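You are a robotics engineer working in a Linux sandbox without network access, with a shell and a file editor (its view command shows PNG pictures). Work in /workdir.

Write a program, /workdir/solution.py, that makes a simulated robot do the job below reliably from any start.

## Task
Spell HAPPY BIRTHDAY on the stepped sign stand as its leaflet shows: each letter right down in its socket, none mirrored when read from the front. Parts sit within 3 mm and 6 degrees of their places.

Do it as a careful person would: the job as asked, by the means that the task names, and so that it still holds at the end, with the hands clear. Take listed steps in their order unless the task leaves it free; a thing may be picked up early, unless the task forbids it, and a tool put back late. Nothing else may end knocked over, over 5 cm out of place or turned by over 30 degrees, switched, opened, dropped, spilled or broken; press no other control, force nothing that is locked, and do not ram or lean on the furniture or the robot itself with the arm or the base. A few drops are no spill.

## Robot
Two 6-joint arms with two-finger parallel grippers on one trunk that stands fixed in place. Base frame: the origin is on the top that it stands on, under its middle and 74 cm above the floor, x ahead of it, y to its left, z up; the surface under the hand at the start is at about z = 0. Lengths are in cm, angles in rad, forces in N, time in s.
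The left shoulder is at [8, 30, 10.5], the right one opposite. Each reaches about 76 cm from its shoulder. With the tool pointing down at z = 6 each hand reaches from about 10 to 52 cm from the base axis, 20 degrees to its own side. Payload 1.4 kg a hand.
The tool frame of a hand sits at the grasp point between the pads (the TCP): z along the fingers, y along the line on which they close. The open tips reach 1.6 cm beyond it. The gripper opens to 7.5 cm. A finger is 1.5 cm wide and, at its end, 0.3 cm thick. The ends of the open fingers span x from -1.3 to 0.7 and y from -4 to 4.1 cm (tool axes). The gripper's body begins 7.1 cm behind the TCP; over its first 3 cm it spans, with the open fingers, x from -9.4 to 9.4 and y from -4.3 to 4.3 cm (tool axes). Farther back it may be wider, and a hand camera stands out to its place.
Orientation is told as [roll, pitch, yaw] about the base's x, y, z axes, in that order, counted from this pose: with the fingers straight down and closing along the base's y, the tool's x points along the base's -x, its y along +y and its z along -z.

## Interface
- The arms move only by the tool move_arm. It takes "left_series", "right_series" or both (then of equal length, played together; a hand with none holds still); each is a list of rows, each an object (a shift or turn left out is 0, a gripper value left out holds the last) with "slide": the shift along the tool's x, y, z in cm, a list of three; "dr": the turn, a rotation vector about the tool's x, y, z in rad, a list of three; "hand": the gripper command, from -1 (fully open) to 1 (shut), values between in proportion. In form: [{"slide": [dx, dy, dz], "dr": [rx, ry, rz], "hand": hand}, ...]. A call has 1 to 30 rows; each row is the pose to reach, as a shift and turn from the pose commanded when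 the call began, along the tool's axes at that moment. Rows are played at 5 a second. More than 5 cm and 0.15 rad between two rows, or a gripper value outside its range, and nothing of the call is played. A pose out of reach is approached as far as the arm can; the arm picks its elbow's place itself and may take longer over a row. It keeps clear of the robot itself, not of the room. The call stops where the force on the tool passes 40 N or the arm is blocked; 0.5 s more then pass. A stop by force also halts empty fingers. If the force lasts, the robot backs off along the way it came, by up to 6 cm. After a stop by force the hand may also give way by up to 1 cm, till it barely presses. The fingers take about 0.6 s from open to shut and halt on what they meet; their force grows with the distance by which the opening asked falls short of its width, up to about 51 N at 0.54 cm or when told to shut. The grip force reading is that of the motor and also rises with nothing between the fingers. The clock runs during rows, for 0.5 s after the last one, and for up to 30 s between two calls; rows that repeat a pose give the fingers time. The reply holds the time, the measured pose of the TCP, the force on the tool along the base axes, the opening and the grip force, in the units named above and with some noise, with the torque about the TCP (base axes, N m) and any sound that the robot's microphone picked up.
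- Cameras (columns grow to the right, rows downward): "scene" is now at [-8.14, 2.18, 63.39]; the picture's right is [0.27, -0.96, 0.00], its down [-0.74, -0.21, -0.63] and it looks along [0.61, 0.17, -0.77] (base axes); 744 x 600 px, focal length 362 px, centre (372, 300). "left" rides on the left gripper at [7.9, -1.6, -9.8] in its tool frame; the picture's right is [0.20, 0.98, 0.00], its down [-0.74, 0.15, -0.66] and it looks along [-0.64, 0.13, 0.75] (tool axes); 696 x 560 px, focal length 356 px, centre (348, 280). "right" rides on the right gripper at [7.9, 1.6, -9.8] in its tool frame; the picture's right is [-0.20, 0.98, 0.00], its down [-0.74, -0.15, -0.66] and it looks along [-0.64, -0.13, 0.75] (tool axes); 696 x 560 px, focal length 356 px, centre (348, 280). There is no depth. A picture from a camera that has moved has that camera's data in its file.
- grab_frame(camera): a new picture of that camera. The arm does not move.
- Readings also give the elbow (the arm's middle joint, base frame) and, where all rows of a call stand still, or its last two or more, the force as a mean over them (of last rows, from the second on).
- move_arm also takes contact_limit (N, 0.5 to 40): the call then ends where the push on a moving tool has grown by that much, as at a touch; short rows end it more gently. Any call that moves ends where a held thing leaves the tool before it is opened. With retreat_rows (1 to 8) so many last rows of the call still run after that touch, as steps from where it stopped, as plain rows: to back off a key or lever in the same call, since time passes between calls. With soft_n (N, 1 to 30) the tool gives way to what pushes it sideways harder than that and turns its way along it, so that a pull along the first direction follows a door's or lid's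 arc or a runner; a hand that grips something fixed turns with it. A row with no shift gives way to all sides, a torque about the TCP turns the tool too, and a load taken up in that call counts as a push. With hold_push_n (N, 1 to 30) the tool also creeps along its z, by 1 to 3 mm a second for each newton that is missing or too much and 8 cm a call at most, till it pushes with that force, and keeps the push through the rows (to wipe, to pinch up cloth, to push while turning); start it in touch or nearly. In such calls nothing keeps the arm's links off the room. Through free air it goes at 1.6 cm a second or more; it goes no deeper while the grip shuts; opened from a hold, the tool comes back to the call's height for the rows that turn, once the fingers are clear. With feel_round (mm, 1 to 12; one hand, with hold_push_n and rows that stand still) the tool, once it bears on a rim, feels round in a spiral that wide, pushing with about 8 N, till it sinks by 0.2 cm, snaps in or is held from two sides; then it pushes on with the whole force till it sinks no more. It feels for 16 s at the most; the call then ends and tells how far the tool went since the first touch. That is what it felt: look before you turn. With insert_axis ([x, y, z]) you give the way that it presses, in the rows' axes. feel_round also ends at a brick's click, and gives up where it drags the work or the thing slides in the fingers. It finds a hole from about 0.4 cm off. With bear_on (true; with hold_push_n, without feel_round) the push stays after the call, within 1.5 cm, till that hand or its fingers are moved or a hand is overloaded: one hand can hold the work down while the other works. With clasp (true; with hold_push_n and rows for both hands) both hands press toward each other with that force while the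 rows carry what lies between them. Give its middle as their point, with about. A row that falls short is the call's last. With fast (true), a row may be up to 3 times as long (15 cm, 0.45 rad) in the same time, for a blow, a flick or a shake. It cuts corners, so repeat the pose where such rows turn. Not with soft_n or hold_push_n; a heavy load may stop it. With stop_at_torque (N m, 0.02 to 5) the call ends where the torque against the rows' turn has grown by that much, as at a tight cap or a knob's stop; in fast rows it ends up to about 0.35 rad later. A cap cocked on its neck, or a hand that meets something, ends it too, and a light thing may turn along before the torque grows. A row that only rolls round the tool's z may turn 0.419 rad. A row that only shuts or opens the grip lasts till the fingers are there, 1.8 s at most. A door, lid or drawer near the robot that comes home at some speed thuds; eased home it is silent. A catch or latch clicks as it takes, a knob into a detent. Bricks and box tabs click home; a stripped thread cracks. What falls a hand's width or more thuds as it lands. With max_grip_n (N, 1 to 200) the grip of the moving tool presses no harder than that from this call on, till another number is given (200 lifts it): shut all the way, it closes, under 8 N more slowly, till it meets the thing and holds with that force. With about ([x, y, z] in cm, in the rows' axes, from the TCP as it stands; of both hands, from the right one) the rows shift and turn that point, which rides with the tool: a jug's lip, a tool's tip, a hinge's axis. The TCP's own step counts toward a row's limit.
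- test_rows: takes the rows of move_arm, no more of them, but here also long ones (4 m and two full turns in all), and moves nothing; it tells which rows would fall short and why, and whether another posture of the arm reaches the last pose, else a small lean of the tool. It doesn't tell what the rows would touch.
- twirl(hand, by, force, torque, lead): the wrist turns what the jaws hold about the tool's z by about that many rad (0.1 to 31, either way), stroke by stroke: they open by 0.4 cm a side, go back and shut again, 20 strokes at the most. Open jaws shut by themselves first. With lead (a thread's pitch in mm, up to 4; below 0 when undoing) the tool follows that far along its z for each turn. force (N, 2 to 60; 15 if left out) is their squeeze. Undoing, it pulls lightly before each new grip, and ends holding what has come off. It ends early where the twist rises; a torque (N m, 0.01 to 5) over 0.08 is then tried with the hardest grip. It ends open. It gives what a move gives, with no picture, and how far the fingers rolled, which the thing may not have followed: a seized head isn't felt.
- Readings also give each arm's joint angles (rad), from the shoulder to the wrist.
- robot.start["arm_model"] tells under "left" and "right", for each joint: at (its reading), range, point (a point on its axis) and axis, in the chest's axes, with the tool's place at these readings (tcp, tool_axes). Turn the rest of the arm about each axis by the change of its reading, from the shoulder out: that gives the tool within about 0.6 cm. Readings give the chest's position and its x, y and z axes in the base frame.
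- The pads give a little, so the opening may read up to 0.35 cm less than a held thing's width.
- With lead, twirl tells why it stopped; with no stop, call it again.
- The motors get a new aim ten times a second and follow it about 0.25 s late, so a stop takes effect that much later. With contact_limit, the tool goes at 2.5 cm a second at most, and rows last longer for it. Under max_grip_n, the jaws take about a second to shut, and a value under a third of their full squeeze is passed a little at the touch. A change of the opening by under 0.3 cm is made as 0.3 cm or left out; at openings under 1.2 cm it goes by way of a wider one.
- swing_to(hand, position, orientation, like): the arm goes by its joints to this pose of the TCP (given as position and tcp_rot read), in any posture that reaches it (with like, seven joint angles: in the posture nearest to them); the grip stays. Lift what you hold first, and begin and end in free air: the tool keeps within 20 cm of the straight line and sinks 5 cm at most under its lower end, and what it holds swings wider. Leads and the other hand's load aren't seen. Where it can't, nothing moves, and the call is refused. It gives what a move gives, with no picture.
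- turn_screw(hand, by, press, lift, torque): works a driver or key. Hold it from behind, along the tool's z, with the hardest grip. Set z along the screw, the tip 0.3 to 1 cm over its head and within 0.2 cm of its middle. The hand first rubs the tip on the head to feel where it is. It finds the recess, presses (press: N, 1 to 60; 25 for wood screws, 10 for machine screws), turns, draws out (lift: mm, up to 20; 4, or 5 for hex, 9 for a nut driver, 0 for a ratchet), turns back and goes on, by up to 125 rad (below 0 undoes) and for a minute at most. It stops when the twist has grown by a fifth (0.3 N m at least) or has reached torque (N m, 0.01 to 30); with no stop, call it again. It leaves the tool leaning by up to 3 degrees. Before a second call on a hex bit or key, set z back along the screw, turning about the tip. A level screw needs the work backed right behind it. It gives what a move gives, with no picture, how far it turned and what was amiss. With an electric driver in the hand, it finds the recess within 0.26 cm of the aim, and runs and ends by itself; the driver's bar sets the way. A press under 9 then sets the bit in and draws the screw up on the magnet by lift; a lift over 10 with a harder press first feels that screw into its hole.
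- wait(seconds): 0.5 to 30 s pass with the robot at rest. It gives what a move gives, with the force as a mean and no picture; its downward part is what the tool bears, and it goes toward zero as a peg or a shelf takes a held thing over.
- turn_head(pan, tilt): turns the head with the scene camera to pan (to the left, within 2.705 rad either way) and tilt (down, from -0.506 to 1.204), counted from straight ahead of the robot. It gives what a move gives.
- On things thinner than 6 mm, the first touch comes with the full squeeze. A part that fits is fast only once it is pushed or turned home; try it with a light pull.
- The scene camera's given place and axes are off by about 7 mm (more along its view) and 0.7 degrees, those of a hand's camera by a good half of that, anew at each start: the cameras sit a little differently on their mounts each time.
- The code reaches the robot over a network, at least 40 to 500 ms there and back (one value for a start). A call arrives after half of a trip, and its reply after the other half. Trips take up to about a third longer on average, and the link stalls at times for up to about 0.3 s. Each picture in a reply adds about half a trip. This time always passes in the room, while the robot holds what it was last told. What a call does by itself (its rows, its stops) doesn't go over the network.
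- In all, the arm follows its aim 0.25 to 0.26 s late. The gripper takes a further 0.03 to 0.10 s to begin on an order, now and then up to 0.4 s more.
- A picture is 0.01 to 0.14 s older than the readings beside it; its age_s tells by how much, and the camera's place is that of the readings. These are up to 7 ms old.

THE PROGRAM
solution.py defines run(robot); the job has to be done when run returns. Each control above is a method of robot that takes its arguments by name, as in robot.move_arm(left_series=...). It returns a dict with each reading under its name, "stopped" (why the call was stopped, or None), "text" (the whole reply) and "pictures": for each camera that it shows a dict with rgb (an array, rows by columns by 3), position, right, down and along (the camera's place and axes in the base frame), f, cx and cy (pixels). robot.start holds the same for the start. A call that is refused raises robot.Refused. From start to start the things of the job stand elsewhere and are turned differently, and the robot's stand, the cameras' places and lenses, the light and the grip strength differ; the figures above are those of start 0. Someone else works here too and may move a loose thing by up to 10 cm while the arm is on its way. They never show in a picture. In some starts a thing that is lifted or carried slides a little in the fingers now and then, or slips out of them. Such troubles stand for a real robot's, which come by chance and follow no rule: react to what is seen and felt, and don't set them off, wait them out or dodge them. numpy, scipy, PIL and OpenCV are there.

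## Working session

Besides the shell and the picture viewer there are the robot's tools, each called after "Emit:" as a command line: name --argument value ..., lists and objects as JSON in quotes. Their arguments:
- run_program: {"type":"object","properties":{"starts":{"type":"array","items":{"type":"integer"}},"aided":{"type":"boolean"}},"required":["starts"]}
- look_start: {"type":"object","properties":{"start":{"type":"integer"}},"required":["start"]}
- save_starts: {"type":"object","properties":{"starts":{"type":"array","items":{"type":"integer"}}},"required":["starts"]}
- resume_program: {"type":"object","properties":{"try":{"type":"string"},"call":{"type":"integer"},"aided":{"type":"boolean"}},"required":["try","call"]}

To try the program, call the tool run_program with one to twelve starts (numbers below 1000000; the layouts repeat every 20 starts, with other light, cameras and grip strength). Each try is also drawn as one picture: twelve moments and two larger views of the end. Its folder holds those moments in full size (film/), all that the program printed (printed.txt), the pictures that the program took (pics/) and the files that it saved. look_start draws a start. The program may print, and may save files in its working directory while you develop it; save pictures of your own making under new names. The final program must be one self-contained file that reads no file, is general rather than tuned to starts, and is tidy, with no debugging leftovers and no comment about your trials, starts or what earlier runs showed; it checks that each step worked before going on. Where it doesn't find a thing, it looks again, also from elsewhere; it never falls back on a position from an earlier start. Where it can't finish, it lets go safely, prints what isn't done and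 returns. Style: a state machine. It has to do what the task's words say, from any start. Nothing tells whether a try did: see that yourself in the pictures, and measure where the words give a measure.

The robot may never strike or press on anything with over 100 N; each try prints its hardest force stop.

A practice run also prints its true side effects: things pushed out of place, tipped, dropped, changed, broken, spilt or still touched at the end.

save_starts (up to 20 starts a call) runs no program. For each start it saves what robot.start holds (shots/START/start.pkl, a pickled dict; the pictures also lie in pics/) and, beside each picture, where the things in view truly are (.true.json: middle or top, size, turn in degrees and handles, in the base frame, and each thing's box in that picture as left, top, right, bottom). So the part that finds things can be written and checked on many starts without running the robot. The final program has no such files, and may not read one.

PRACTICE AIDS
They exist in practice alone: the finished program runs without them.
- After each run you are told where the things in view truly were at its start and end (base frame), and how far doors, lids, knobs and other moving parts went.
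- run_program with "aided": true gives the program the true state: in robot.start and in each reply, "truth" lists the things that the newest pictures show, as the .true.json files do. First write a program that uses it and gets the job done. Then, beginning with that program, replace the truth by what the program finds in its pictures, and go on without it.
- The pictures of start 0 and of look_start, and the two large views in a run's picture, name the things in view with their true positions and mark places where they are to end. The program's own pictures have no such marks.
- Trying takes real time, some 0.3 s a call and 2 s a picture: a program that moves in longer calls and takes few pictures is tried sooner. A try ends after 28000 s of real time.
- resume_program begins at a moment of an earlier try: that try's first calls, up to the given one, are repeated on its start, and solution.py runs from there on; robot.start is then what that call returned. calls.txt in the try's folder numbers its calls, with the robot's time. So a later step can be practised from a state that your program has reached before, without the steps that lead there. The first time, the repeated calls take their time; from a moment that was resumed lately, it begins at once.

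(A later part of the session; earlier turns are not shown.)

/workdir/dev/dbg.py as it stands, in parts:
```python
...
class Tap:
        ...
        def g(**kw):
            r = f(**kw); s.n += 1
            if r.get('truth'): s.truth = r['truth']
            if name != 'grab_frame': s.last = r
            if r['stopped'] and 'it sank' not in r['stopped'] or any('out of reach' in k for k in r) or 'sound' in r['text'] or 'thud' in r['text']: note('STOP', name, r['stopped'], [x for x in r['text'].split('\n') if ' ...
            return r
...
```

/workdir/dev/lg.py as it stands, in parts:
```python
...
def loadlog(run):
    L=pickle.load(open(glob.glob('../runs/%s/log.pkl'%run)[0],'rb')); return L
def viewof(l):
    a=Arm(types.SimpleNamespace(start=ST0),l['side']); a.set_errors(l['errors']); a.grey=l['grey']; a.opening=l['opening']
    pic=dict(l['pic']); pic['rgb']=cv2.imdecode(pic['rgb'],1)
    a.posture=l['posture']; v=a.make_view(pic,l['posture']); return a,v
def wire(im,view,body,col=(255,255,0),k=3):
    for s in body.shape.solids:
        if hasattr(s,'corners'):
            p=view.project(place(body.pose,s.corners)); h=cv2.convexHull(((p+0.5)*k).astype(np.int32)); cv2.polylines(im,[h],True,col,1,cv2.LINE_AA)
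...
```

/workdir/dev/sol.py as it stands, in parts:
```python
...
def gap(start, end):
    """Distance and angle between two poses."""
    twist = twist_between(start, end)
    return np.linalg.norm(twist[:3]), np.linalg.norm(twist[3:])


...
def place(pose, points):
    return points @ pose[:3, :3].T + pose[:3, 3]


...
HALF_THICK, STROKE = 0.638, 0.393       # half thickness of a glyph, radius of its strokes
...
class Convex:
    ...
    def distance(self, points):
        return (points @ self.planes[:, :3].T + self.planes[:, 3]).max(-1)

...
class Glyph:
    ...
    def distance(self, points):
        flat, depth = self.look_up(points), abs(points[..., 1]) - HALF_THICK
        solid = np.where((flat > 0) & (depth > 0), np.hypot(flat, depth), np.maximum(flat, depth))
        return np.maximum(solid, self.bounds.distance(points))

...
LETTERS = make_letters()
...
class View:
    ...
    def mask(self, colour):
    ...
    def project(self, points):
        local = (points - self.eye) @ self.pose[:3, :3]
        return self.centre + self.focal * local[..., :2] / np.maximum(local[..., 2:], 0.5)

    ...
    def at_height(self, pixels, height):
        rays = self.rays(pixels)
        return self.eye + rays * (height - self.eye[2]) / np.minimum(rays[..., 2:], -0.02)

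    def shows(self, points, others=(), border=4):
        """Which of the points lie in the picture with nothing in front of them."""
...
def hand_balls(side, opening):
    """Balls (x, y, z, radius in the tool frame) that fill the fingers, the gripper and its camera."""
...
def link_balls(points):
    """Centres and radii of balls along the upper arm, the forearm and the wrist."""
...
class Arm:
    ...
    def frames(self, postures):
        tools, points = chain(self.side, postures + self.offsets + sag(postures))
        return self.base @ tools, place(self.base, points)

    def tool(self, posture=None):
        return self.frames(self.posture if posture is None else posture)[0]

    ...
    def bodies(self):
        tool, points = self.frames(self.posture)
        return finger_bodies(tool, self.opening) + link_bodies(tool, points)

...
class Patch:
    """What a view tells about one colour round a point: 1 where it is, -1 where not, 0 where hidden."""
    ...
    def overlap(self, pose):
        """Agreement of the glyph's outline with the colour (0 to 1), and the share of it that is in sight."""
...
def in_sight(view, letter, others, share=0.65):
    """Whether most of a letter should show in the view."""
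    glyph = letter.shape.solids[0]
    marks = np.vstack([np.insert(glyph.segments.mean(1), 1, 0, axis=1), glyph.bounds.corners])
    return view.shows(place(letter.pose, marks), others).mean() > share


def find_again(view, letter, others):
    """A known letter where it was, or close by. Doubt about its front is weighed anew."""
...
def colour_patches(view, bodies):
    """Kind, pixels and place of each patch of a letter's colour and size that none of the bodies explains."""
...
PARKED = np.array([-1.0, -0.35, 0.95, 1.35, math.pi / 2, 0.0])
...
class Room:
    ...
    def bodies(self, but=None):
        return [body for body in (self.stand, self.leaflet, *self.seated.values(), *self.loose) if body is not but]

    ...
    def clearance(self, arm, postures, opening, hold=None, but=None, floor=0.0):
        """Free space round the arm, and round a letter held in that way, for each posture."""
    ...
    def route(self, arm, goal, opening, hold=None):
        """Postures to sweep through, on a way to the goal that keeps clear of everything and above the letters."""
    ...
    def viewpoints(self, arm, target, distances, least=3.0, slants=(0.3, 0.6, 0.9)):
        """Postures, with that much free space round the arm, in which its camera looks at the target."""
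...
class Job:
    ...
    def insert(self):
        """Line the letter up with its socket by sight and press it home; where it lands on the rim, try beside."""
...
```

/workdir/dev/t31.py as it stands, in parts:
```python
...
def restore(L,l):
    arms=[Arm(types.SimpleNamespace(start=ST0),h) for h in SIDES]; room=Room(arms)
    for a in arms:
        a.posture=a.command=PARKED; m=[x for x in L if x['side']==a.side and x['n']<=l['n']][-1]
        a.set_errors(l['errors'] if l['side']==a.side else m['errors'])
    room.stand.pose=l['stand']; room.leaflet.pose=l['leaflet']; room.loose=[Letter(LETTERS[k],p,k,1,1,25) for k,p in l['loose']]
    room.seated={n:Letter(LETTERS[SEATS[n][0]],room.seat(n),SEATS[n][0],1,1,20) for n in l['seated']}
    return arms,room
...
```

View /workdir/view/a.png

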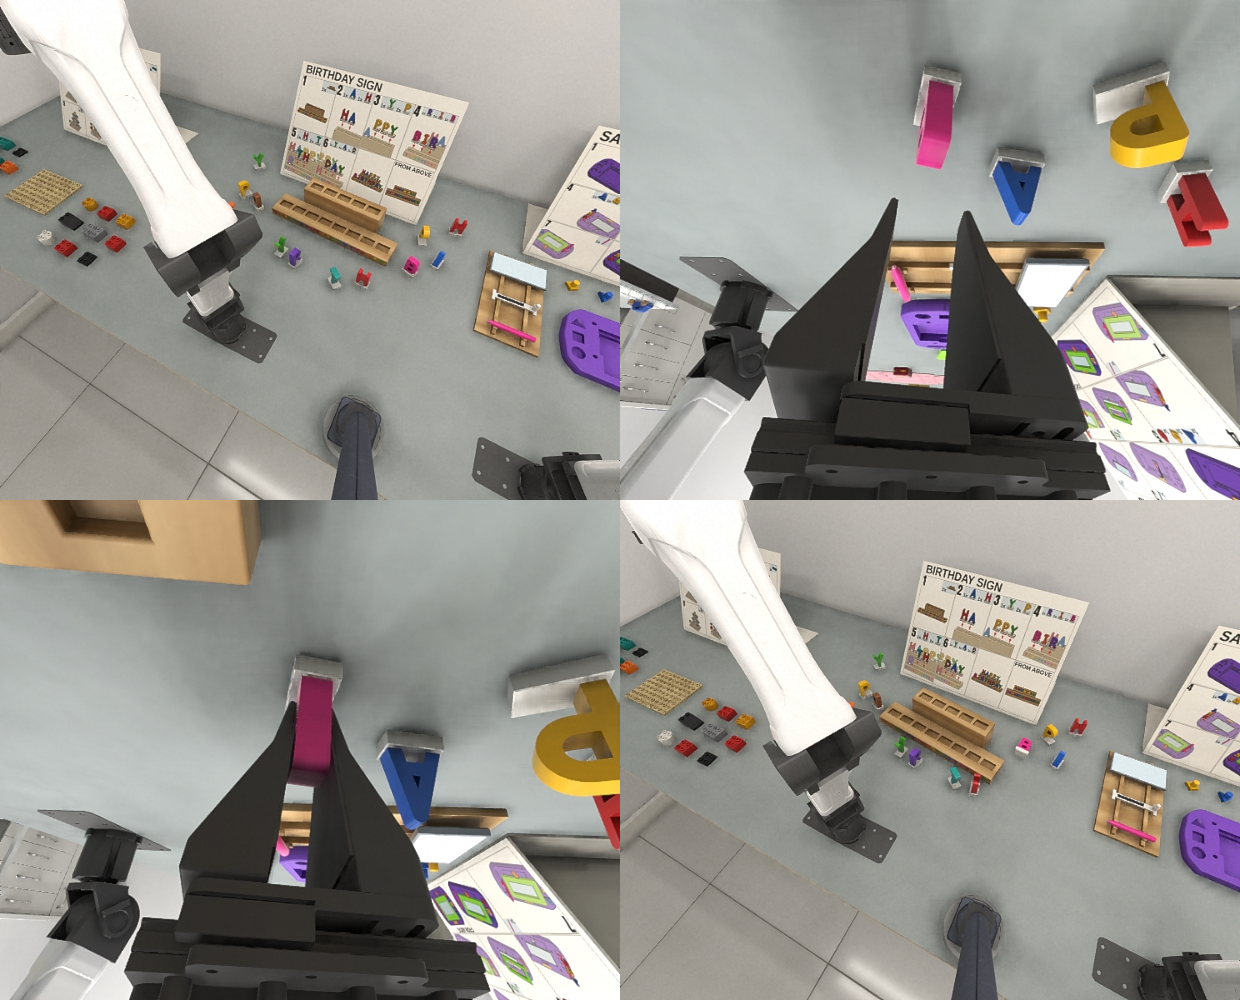

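```bash
cd /workdir; cat > solution.py <<'EOF'
def run(robot):
    r = robot.grab_frame(camera='scene')
    print(robot.start['left_position'], robot.start['left_force'])
    print([(t['centre'], t['yaw']) for t in r.get('truth', []) if 'stand' in t['name']])
EOF
```

```text
(no output)
```

Emit:
resume_program --try "023_start12" --call 80 --aided true

```text
start 12: the program ran to its end; ended at 167 s after 1 calls; force stops 0; side effects: none; picture: runs/024_start12/film.png
truly, at the start (base frame, cm): birthday sign stand middle [42.6, 21.7, 3.4], turned -95.0 degrees; capital h sign letter middle [28.5, 9.0, 2.5], turned -93.0 degrees; capital a sign letter middle [25.5, 39.1, 2.5], turned -110.0 degrees; capital p sign letter middle [46.8, 0.1, 2.5], turned -160.0 degrees; capital p sign letter middle [40.8, 48.8, 2.5], turned -27.0 degrees; capital y sign letter middle [27.8, 29.8, 2.5], turned -7.0 degrees; capital b sign letter middle [36.5, 0.2, 2.5], turned -107.0 degrees; capital i sign letter middle [32.3, 47.2, 2.5], turned 115.0 degrees; capital r sign letter middle [26.8, 25.3, 2.5], turned -9.0 degrees; capital t sign letter middle [25.7, 14.7, 2.5], turned -129.0 degrees; capital h sign letter middle [53.4, -6.9, 2.5], turned -81.0 degrees; capital d sign letter middle [38.6, 43.4, 2.5], turned 58.0 degrees; capital a sign letter middle [41.7, -5.0, 2.5], turned 166.0 degrees; capital y sign letter middle [52.7, 51.8, 2.5], turned -39.0 degrees; eraser bar middle [38.0, -22.0, 2.8], turned 0.0 degrees; parts rest middle [40.0, -22.0, 1.0], turned -90.0 degrees
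truly, at the end (base frame, cm): birthday sign stand middle [37.4, 22.9, 3.4], turned -99.0 degrees; capital h sign letter middle [26.3, 10.0, 2.5], turned -167.0 degrees; capital a sign letter middle [25.5, 39.1, 2.5], turned -110.0 degrees; capital p sign letter middle [40.8, 48.8, 2.5], turned -27.0 degrees; capital b sign letter middle [42.5, 3.4, 0.9], turned -95.0 degrees; capital i sign letter middle [32.3, 47.2, 2.5], turned 115.0 degrees; capital r sign letter middle [26.8, 25.3, 2.5], turned -9.0 degrees; capital t sign letter middle [25.7, 14.7, 2.5], turned -129.0 degrees; capital d sign letter middle [38.6, 43.4, 2.5], turned 58.0 degrees; capital a sign letter middle [41.7, -5.0, 2.5], turned 166.0 degrees; capital y sign letter middle [52.7, 51.8, 2.5], turned -39.0 degrees; eraser bar middle [38.0, -22.0, 2.8], turned 0.0 degrees; parts rest middle [40.0, -22.0, 1.0], turned -90.0 degrees; drawing stylus middle [30.9, -22.0, 2.1], turned -90.0 degrees; screen panel middle [47.0, -22.0, 2.0], turned -90.0 degrees; birthday sign leaflet middle [61.7, 23.4, 13.3], turned -92.0 degrees
[38.2, 4.02, 9.99] [-1.1, 2.5, -0.4]
[([37.4, 22.9, 3.4], -99.0)]
```

Emit:
resume_program --try "023_start12" --call 76 --aided true

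```text
start 12: the program ran to its end; ended at 160 s after 1 calls; force stops 0; side effects: signb is still touched; picture: runs/025_start12/film.png
truly, at the start (base frame, cm): birthday sign stand middle [42.6, 21.7, 3.4], turned -95.0 degrees; capital h sign letter middle [28.5, 9.0, 2.5], turned -93.0 degrees; capital a sign letter middle [25.5, 39.1, 2.5], turned -110.0 degrees; capital p sign letter middle [46.8, 0.1, 2.5], turned -160.0 degrees; capital p sign letter middle [40.8, 48.8, 2.5], turned -27.0 degrees; capital y sign letter middle [27.8, 29.8, 2.5], turned -7.0 degrees; capital b sign letter middle [36.5, 0.2, 2.5], turned -107.0 degrees; capital i sign letter middle [32.3, 47.2, 2.5], turned 115.0 degrees; capital r sign letter middle [26.8, 25.3, 2.5], turned -9.0 degrees; capital t sign letter middle [25.7, 14.7, 2.5], turned -129.0 degrees; capital h sign letter middle [53.4, -6.9, 2.5], turned -81.0 degrees; capital d sign letter middle [38.6, 43.4, 2.5], turned 58.0 degrees; capital a sign letter middle [41.7, -5.0, 2.5], turned 166.0 degrees; capital y sign letter middle [52.7, 51.8, 2.5], turned -39.0 degrees; eraser bar middle [38.0, -22.0, 2.8], turned 0.0 degrees; parts rest middle [40.0, -22.0, 1.0], turned -90.0 degrees
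truly, at the end (base frame, cm): birthday sign stand middle [37.4, 22.9, 3.4], turned -99.0 degrees; capital h sign letter middle [26.3, 10.0, 2.5], turned -167.0 degrees; capital a sign letter middle [25.5, 39.1, 2.5], turned -110.0 degrees; capital p sign letter middle [40.8, 48.8, 2.5], turned -27.0 degrees; capital y sign letter middle [27.8, 29.8, 2.5], turned -7.0 degrees; capital b sign letter middle [36.6, 0.2, 8.2], turned -107.0 degrees; capital i sign letter middle [32.3, 47.2, 2.5], turned 115.0 degrees; capital r sign letter middle [26.8, 25.3, 2.5], turned -9.0 degrees; capital t sign letter middle [25.7, 14.7, 2.5], turned -129.0 degrees; capital d sign letter middle [38.6, 43.4, 2.5], turned 58.0 degrees; capital a sign letter middle [41.7, -5.0, 2.5], turned 166.0 degrees; capital y sign letter middle [52.7, 51.8, 2.5], turned -39.0 degrees; eraser bar middle [38.0, -22.0, 2.8], turned 0.0 degrees; parts rest middle [40.0, -22.0, 1.0], turned -90.0 degrees; drawing stylus middle [30.9, -22.0, 2.1], turned -90.0 degrees; screen panel middle [47.0, -22.0, 2.0], turned -90.0 degrees
[36.81, 1.32, 8.88] [1.8, -1.0, -0.2]
[([37.4, 22.9, 3.4], -99.0)]
```

Emit:
resume_program --try "023_start12" --call 77 --aided true

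```text
start 12: the program ran to its end; ended at 162 s after 1 calls; force stops 0; side effects: signb is still touched; picture: runs/026_start12/film.png
truly, at the start (base frame, cm): birthday sign stand middle [42.6, 21.7, 3.4], turned -95.0 degrees; capital h sign letter middle [28.5, 9.0, 2.5], turned -93.0 degrees; capital a sign letter middle [25.5, 39.1, 2.5], turned -110.0 degrees; capital p sign letter middle [46.8, 0.1, 2.5], turned -160.0 degrees; capital p sign letter middle [40.8, 48.8, 2.5], turned -27.0 degrees; capital y sign letter middle [27.8, 29.8, 2.5], turned -7.0 degrees; capital b sign letter middle [36.5, 0.2, 2.5], turned -107.0 degrees; capital i sign letter middle [32.3, 47.2, 2.5], turned 115.0 degrees; capital r sign letter middle [26.8, 25.3, 2.5], turned -9.0 degrees; capital t sign letter middle [25.7, 14.7, 2.5], turned -129.0 degrees; capital h sign letter middle [53.4, -6.9, 2.5], turned -81.0 degrees; capital d sign letter middle [38.6, 43.4, 2.5], turned 58.0 degrees; capital a sign letter middle [41.7, -5.0, 2.5], turned 166.0 degrees; capital y sign letter middle [52.7, 51.8, 2.5], turned -39.0 degrees; eraser bar middle [38.0, -22.0, 2.8], turned 0.0 degrees; parts rest middle [40.0, -22.0, 1.0], turned -90.0 degrees
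truly, at the end (base frame, cm): birthday sign stand middle [37.4, 22.9, 3.4], turned -99.0 degrees; capital h sign letter middle [26.3, 10.0, 2.5], turned -167.0 degrees; capital a sign letter middle [25.5, 39.1, 2.5], turned -110.0 degrees; capital p sign letter middle [46.8, 0.1, 2.5], turned -160.0 degrees; capital p sign letter middle [40.8, 48.8, 2.5], turned -27.0 degrees; capital b sign letter middle [38.0, 3.0, 9.1], turned -109.0 degrees; capital i sign letter middle [32.3, 47.2, 2.5], turned 115.0 degrees; capital r sign letter middle [26.8, 25.3, 2.5], turned -9.0 degrees; capital t sign letter middle [25.7, 14.7, 2.5], turned -129.0 degrees; capital h sign letter middle [53.4, -6.9, 2.5], turned -81.0 degrees; capital d sign letter middle [38.6, 43.4, 2.5], turned 58.0 degrees; capital a sign letter middle [41.7, -5.0, 2.5], turned 166.0 degrees; capital y sign letter middle [52.7, 51.8, 2.5], turned -39.0 degrees; eraser bar middle [38.0, -22.0, 2.8], turned 0.0 degrees; parts rest middle [40.0, -22.0, 1.0], turned -90.0 degrees; drawing stylus middle [30.9, -22.0, 2.1], turned -90.0 degrees
[38.19, 3.93, 9.97] [-0.7, 2.0, -0.3]
[([37.4, 22.9, 3.4], -99.0)]
```

```bash
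cd /workdir; sed -n 64,77p runs/023_start12/calls.txt; cd dev; cat > t53.py <<'EOF'
from t31 import *
L=loadlog('023_start12')
for l in L:
    if 60<l['n']<80:
        a,v=viewof(l); print(l['n'],l['state'],a.tool()[:3,3],a.tool()[:3,2],a.tool()[:3,0],[(t['centre'],t['yaw']) for t in l['truth'] if 'stand' in t['name']])
        arms,room=restore(L,l); print(room.clearance(arms[0],l['posture'],l['opening'],but=min(room.loose,key=lambda x:np.linalg.norm(x.middle-a.tool()[:3,3]))), v.project(place(room.stand.pose,np.array([[16.6,-5.8,2.2],[16.6,.8,2.2],[16.6,-5.8,0],[16.6,.8,0]]))))
EOF
python t53.py
```

```text
64 131.7 s grab_frame
65 138.6 s grab_frame
66 143.3 s move_arm
67 148.0 s move_arm
68 148.2 s grab_frame
69 150.3 s move_arm
70 151.6 s move_arm
71 152.7 s move_arm
72 154.0 s move_arm
73 155.3 s move_arm
74 157.2 s move_arm
75 157.4 s grab_frame
76 159.8 s move_arm
77 162.1 s move_arm
68 pick [37.544  0.713 10.032] [-0.091 -0.328 -0.94 ] [ 0.265  0.902 -0.341] [([37.4, 22.9, 3.4], -99.0)]
[4.32] [[312.211  -3.38 ]
 [505.435   0.746]
 [318.764 -31.561]
 [496.345 -28.314]]
75 pick [37.422  0.456  3.321] [-0.096 -0.327 -0.94 ] [ 0.277  0.899 -0.341] [([37.4, 22.9, 3.4], -99.0)]
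[1.544] [[282.237 115.253]
 [554.91  121.392]
 [294.394  64.342]
 [536.944  68.02 ]]
```

Emit:
resume_program --try "023_start12" --call 68 --aided true

```text
start 12: the program ran to its end; ended at 149 s after 1 calls; force stops 0; side effects: none; picture: runs/027_start12/film.png
truly, at the start (base frame, cm): birthday sign stand middle [42.6, 21.7, 3.4], turned -95.0 degrees; capital h sign letter middle [28.5, 9.0, 2.5], turned -93.0 degrees; capital a sign letter middle [25.5, 39.1, 2.5], turned -110.0 degrees; capital p sign letter middle [46.8, 0.1, 2.5], turned -160.0 degrees; capital p sign letter middle [40.8, 48.8, 2.5], turned -27.0 degrees; capital y sign letter middle [27.8, 29.8, 2.5], turned -7.0 degrees; capital b sign letter middle [36.5, 0.2, 2.5], turned -107.0 degrees; capital i sign letter middle [32.3, 47.2, 2.5], turned 115.0 degrees; capital r sign letter middle [26.8, 25.3, 2.5], turned -9.0 degrees; capital t sign letter middle [25.7, 14.7, 2.5], turned -129.0 degrees; capital h sign letter middle [53.4, -6.9, 2.5], turned -81.0 degrees; capital d sign letter middle [38.6, 43.4, 2.5], turned 58.0 degrees; capital a sign letter middle [41.7, -5.0, 2.5], turned 166.0 degrees; capital y sign letter middle [52.7, 51.8, 2.5], turned -39.0 degrees; eraser bar middle [38.0, -22.0, 2.8], turned 0.0 degrees; parts rest middle [40.0, -22.0, 1.0], turned -90.0 degrees
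truly, at the end (base frame, cm): birthday sign stand middle [37.4, 22.9, 3.4], turned -99.0 degrees; capital h sign letter middle [26.3, 10.0, 2.5], turned -167.0 degrees; capital a sign letter middle [25.5, 39.1, 2.5], turned -110.0 degrees; capital p sign letter middle [46.8, 0.1, 2.5], turned -160.0 degrees; capital p sign letter middle [40.8, 48.8, 2.5], turned -27.0 degrees; capital y sign letter middle [27.8, 29.8, 2.5], turned -7.0 degrees; capital b sign letter middle [36.5, 0.2, 2.5], turned -107.0 degrees; capital i sign letter middle [32.3, 47.2, 2.5], turned 115.0 degrees; capital r sign letter middle [26.8, 25.3, 2.5], turned -9.0 degrees; capital t sign letter middle [25.7, 14.7, 2.5], turned -129.0 degrees; capital h sign letter middle [53.4, -6.9, 2.5], turned -81.0 degrees; capital d sign letter middle [38.6, 43.4, 2.5], turned 58.0 degrees; capital a sign letter middle [41.7, -5.0, 2.5], turned 166.0 degrees; capital y sign letter middle [52.7, 51.8, 2.5], turned -39.0 degrees; eraser bar middle [38.0, -22.0, 2.8], turned 0.0 degrees; parts rest middle [40.0, -22.0, 1.0], turned -90.0 degrees
[36.94, 1.51, 9.92] [-4.1, 3.2, -1.8]
[([37.4, 22.9, 3.4], -99.0)]
```

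```bash
cd /workdir/dev; cat > t53.py <<'EOF'
from t31 import *
L=loadlog('023_start12')
l=[x for x in L if x['n']==68][0]; arms,room=restore(L,l); a=arms[0]
way=[PARKED]+room.route(a,l['posture'],2.8); print(len(way))
for p,q in zip(way,way[1:]):
    Q=np.linspace(p,q,21); T,pts=a.frames(Q); b=hand_balls('left',7.5)
    print([round(float(min((room.stand.distance(place(t,b[:,:3]))-b[:,3]).min(),(room.stand.distance(link_balls(x)[0])-link_balls(x)[1]).min())),1) for t,x in zip(T,pts)])
EOF
python t53.py
cat > t54.py <<'EOF'
from t31 import *
ims=[]
for run,n in eval(sys.argv[1]):
    L=loadlog(run); l=[x for x in L if x['n']==n][0]; arms,room=restore(L,l); a,v=viewof(l)
    k=l['errand'][0]; let=min([x for x in room.loose if x.kind==k],key=lambda x:np.linalg.norm(x.pose-l['errand'][5]))
    oth=room.bodies(let); ag=find_again(v,let,oth); print(run,n,k,in_sight(v,let,oth),in_sight(v,let,oth,0.4),ag.quality,gap(ag.pose,let.pose),Patch(v,k,ag.middle,4.5,oth).overlap(ag.pose))
    im=cv2.imdecode(l['pic']['rgb'],1)[:,:,::-1].copy(); wire(im,v,let,k=1); ims.append(cv2.resize(im,(522,420)))
while len(ims)%3: ims.append(ims[0]*0)
cv2.imwrite('../view/a.png',np.vstack([np.hstack(ims[i:i+3]) for i in range(0,len(ims),3)]))
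EOF
python t54.py "[('023_start10',159),('023_start10',172),('023_start10',276),('023_start11',280),('023_start12',313),('023_start12',450)]"
```

```text
2
[27.2, 27.0, 26.9, 26.7, 26.6, 26.5, 26.4, 26.3, 25.5, 23.6, 21.7, 19.7, 17.8, 15.8, 13.7, 11.7, 9.7, 7.6, 5.6, 6.5, 6.0]
023_start10 159 D True True 0.5708721658088747 (np.float64(0.18926880110437158), np.float64(0.08122888586379479)) (np.float64(0.8351648351648352), np.float64(1.0))
023_start10 172 D True True 0.5690644125476851 (np.float64(0.13589996997539175), np.float64(0.08295556094925845)) (np.float64(0.8587699316628702), np.float64(1.0))
023_start10 276 I True True 0.372745686516075 (np.float64(0.22997235146884729), np.float64(0.04633408350973721)) (np.float64(0.5413687351781089), np.float64(0.6395806028833552))
023_start11 280 R False False 0.5989171703299766 (np.float64(0.14458382641645062), np.float64(0.002980038255066209)) (np.float64(0.9834710743801653), np.float64(0.37388724035608306))
023_start12 313 I False True 0.8660417427123143 (np.float64(0.33401895442189583), np.float64(0.0033429744384659912)) (np.float64(0.9734022893295433), np.float64(0.7945945945945946))
023_start12 450 R False True 0.8955569675179768 (np.float64(0.20299930596336735), np.float64(0.002968598972940795)) (np.float64(0.9965596330275229), np.float64(0.7774846086191732))
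```

View /workdir/view/a.png

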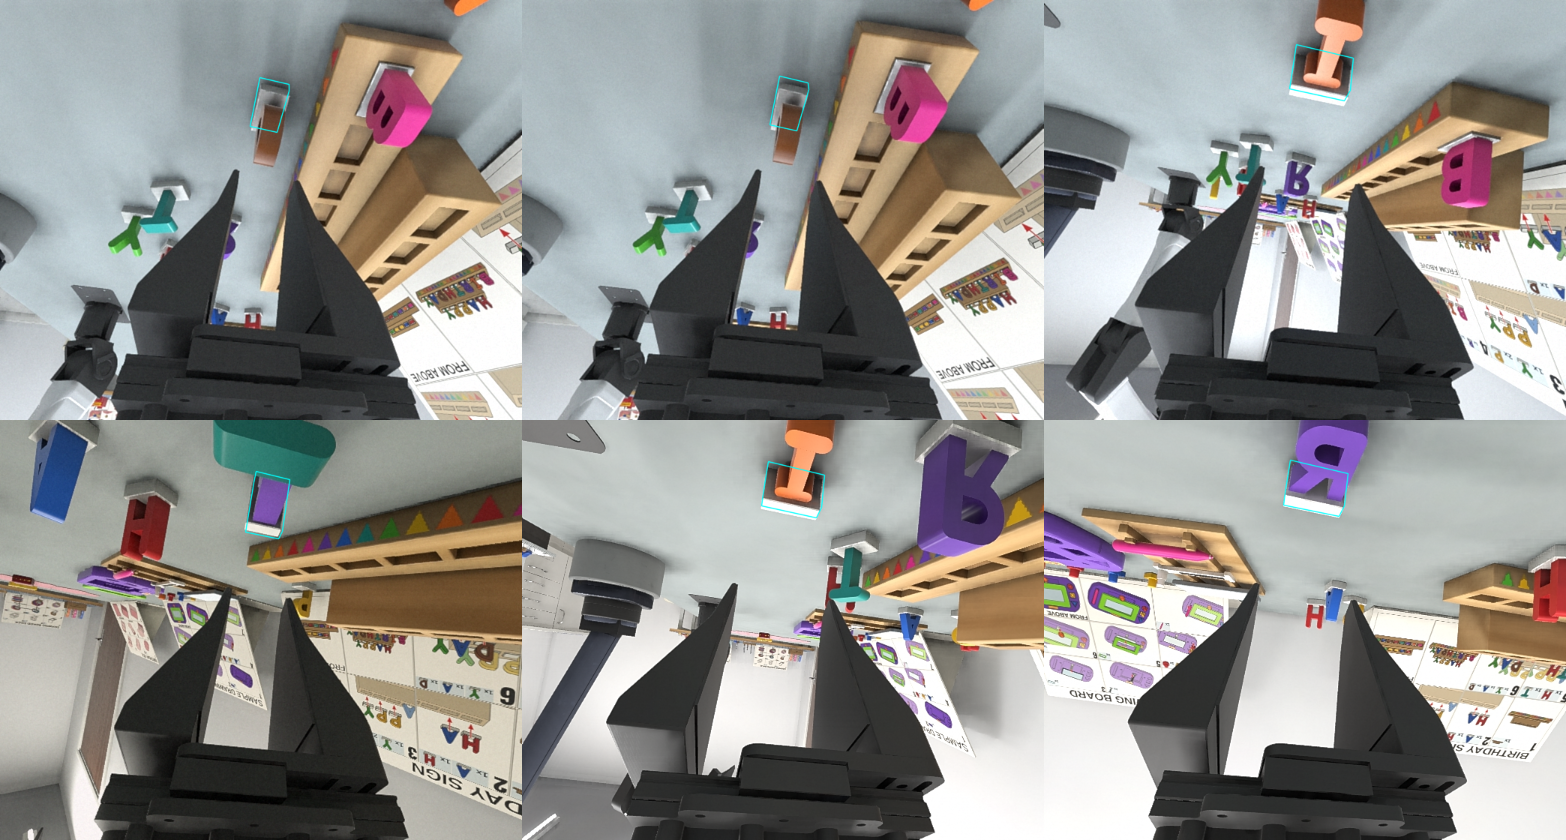

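```bash
cd /workdir/dev; cat > t55.py <<'EOF'
from t31 import *
from collections import defaultdict
S=defaultdict(list)
for run in ['023_start4','023_start10','023_start11','023_start12','022_start0','022_start1','022_start2','022_start3']:
    L=loadlog(run); last=[]
    for i,l in enumerate(L):
        ly=[(k,p) for m in L[i:i+4] for k,p in m['loose'] if abs(p[2,1])>0.9]
        if not ly: continue
        arms,room=restore(L,l); a,v=viewof(l); done=set()
        for k,p in ly:
            if k in done: continue
            done.add(k); g=LETTERS[k].solids[0]; m=g.segments.mean(1); m=m[m[:,1]>2]
            P=place(p,np.insert(m,1,np.sign(p[2,1])*HALF_THICK,axis=1))
            if np.linalg.norm(P[0]-v.eye)>35: continue
            ok=v.shows(P,[b for b in room.bodies() if np.linalg.norm(b.middle-P.mean(0))>2.5])
            if ok.all():
                u=v.project(P).round().astype(int); h=v.hue[u[:,1],u[:,0]]; h=np.where((h>300)&(k=='H'),h-360,h)
                S[k,run].append([np.median(h),np.median(v.saturation[u[:,1],u[:,0]]),np.median(v.value[u[:,1],u[:,0]]),v.mask(k)[u[:,1],u[:,0]].mean()])
for k in sorted(S):
    x=np.array(S[k]); x=x[x[:,1]>0.15]
    if len(x): print(k,len(x),'hue',x[:,0].min().round(),x[:,0].max().round(),'sat',x[:,1].min().round(2),x[:,1].max().round(2),'val',x[:,2].min().round(2),x[:,2].max().round(2),'in',x[:,3].mean().round(2))
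EOF
python t55.py; cat > t56.py <<'EOF'
from t31 import *
run=sys.argv[1]; pt=np.array(eval(sys.argv[2])); L=loadlog(run); ims=[]
for l in L:
    if int(sys.argv[3])<l['n']<int(sys.argv[4]):
        arms,room=restore(L,l); a,v=viewof(l)
        if v.shows(pt[None],room.bodies())[0]:
            c=v.project(pt); print(l['n'],np.linalg.norm(pt-v.eye).round(),[(k,t.round(1)) for k,px,t in colour_patches(v,room.bodies()) if np.linalg.norm(t-pt)<6], [x[int(c[1]),int(c[0])].round(2) for x in (v.hue,v.saturation,v.value)])
            ims.append(cv2.resize(cv2.getRectSubPix(cv2.imdecode(l['pic']['rgb'],1)[:,:,::-1].copy(),(100,100),tuple(c)),(200,200)))
ims=ims[:12]
while len(ims)%6: ims.append(ims[0]*0)
cv2.imwrite(sys.argv[5],np.vstack([np.hstack(ims[i:i+6]) for i in range(0,len(ims),6)]))
EOF
python t56.py 023_start4 "[14.8,37,1.3]" 454 560 ../view/a.png; python t56.py 023_start10 "[24.5,25.5,1.3]" 276 400 ../view/b.png; python -c "
import cv2,numpy as np
cv2.imwrite('../view/a.png',np.vstack([cv2.imread('../view/a.png'),cv2.imread('../view/b.png')]))"
```

```text
('A', '022_start2') 3 hue 221.0 221.0 sat 0.64 0.75 val 1.1 1.47 in 1.0
('B', '023_start11') 7 hue 329.0 332.0 sat 0.55 0.74 val 1.35 1.6 in 1.0
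('B', '023_start12') 8 hue 322.0 331.0 sat 0.55 0.77 val 1.42 1.52 in 1.0
('B', '023_start4') 5 hue 329.0 330.0 sat 0.58 0.75 val 1.6 1.83 in 1.0
('D', '023_start12') 5 hue 17.0 21.0 sat 0.45 0.62 val 0.97 1.06 in 1.0
('H', '022_start0') 21 hue -2.0 -0.0 sat 0.62 0.75 val 1.0 1.59 in 1.0
('H', '022_start1') 16 hue -6.0 -1.0 sat 0.46 0.77 val 1.13 1.61 in 0.96
('H', '022_start2') 13 hue -2.0 -1.0 sat 0.61 0.73 val 1.18 1.62 in 1.0
('I', '023_start10') 12 hue 11.0 23.0 sat 0.31 0.79 val 0.78 1.46 in 0.88
('I', '023_start12') 13 hue 17.0 22.0 sat 0.54 0.81 val 0.89 1.69 in 1.0
('I', '023_start4') 4 hue 20.0 22.0 sat 0.77 0.86 val 1.35 1.56 in 1.0
('P', '022_start0') 20 hue 41.0 43.0 sat 0.72 0.86 val 1.24 1.66 in 0.99
('P', '022_start1') 8 hue 41.0 43.0 sat 0.62 0.84 val 0.61 1.27 in 0.92
('P', '022_start3') 5 hue 45.0 49.0 sat 0.79 0.9 val 1.42 1.45 in 1.0
('R', '023_start12') 10 hue 265.0 267.0 sat 0.43 0.61 val 1.06 1.51 in 1.0
('T', '023_start12') 26 hue 176.0 178.0 sat 0.54 0.81 val 0.77 1.16 in 1.0
483 22.0 [('D', array([12.8, 37. ,  2.5]))] [np.float32(197.96), np.float32(0.04), np.float32(0.42)]
498 45.0 [('D', array([12.7, 34.6,  2.5]))] [np.float32(232.13), np.float32(0.26), np.float32(0.67)]
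522 25.0 [('D', array([13.4, 36.9,  2.5]))] [np.float32(189.75), np.float32(0.02), np.float32(0.61)]
540 58.0 [('D', array([12.2, 33.7,  2.5]))] [np.float32(226.26), np.float32(0.13), np.float32(0.73)]
282 23.0 [('D', array([23.5, 25.7,  2.5]))] [np.float32(3.35), np.float32(0.12), np.float32(0.77)]
287 29.0 [('I', array([22.9, 25.2,  2.5]))] [np.float32(10.31), np.float32(0.17), np.float32(0.97)]
297 38.0 [('I', array([23.4, 25.7,  2.5]))] [np.float32(11.46), np.float32(0.26), np.float32(0.89)]
337 47.0 [('I', array([23.6, 25. ,  2.5]))] [np.float32(14.47), np.float32(0.44), np.float32(0.87)]
353 39.0 [('D', array([23.2, 26.8,  2.5]))] [np.float32(12.83), np.float32(0.26), np.float32(0.69)]
363 36.0 [('I', array([24.5, 26.1,  2.5]))] [np.float32(15.64), np.float32(0.64), np.float32(0.57)]
372 53.0 [('D', array([22.7, 24.3,  2.5]))] [np.float32(1.55), np.float32(0.07), np.float32(1.57)]
384 27.0 [('I', array([23.5, 25.3,  2.5]))] [np.float32(9.78), np.float32(0.07), np.float32(0.55)]
398 24.0 [('D', array([23.5, 25.7,  2.5]))] [np.float32(8.63), np.float32(0.11), np.float32(0.79)]
```

View /workdir/view/a.png

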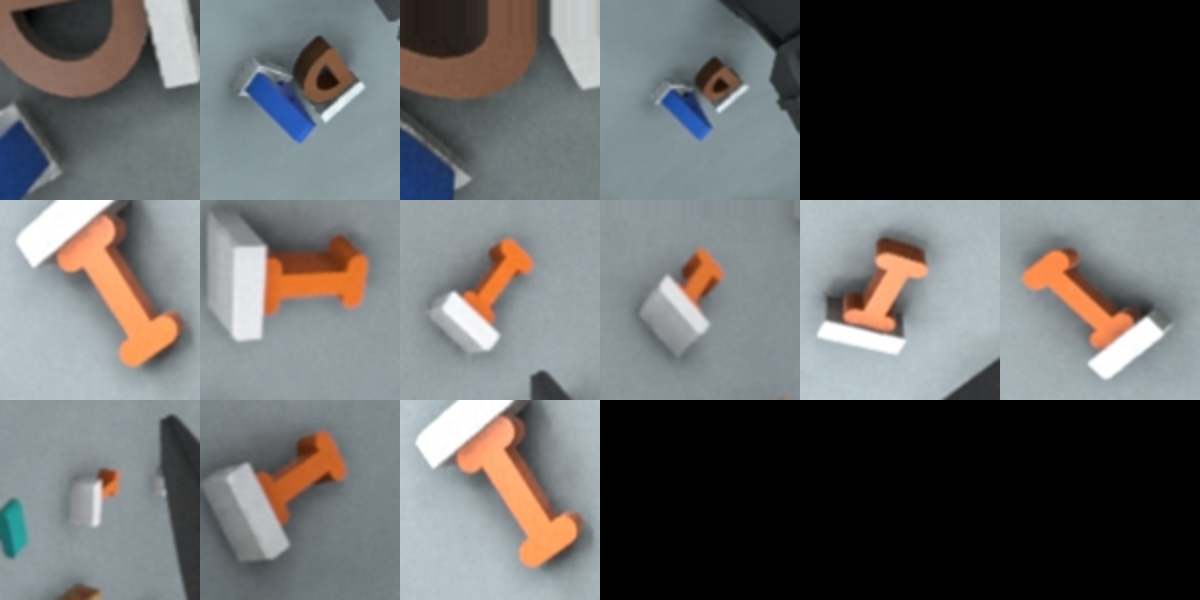

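```bash
cd /workdir/dev; cat > t57.py <<'EOF'
from t31 import *
L=loadlog('023_start4')
for l in L:
    if 454<l['n']<500:
        arms,room=restore(L,l); a,v=viewof(l); pt=np.array([13.5,37,1.3])
        print(l['n'],l['side'],v.eye,v.at_height(np.array([348.,140]),1.5),v.project(pt),[(k,t.round(1)) for k,px,t in colour_patches(v,room.bodies()) if k=='D'])
for d in ((22,28),(36,),(44,)): print([len(room.viewpoints(a,pt,d)) for a in arms])
EOF
python t57.py
```

```text
462 right [ 16.119 -26.058  23.534] [ 19.94  -32.527   1.5  ] [ 21236.786 -40268.307] [('D', array([   8.4, -100.3,    2.5]))]
466 right [ 19.262 -81.258  20.108] [   6.846 -102.083    1.5  ] [-70294.643  12347.887] []
470 left [20.634 16.921 25.636] [29.9    2.531  1.5  ] [ 17875.508 -14619.529] [('D', array([ 37.2, -58.8,   2.5]))]
474 right [ 29.299 -45.177  25.709] [ 38.346 -60.411   1.5  ] [ 19840.94 -44575.34] []
478 left [14.079 23.719 25.657] [29.129 16.008  1.5  ] [953.103 -52.722] []
483 left [11.632 38.721 22.584] [18.045 41.776  1.5  ] [236.722  77.648] [('D', array([12.8, 37. ,  2.5]))]
488 right [20.581 13.128 23.882] [21.847 41.842  1.5  ] [307.507  24.491] [('D', array([13.3, 35.4,  2.5]))]
493 left [19.666 33.34  30.645] [37.363 44.717  1.5  ] [734.736 -95.175] []
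498 right [11.508 -1.574 23.679] [12.326 27.92   1.5  ] [373.044 179.791] [('D', array([12.7, 34.6,  2.5]))]
[0, 0]
[0, 3]
[0, 5]
```

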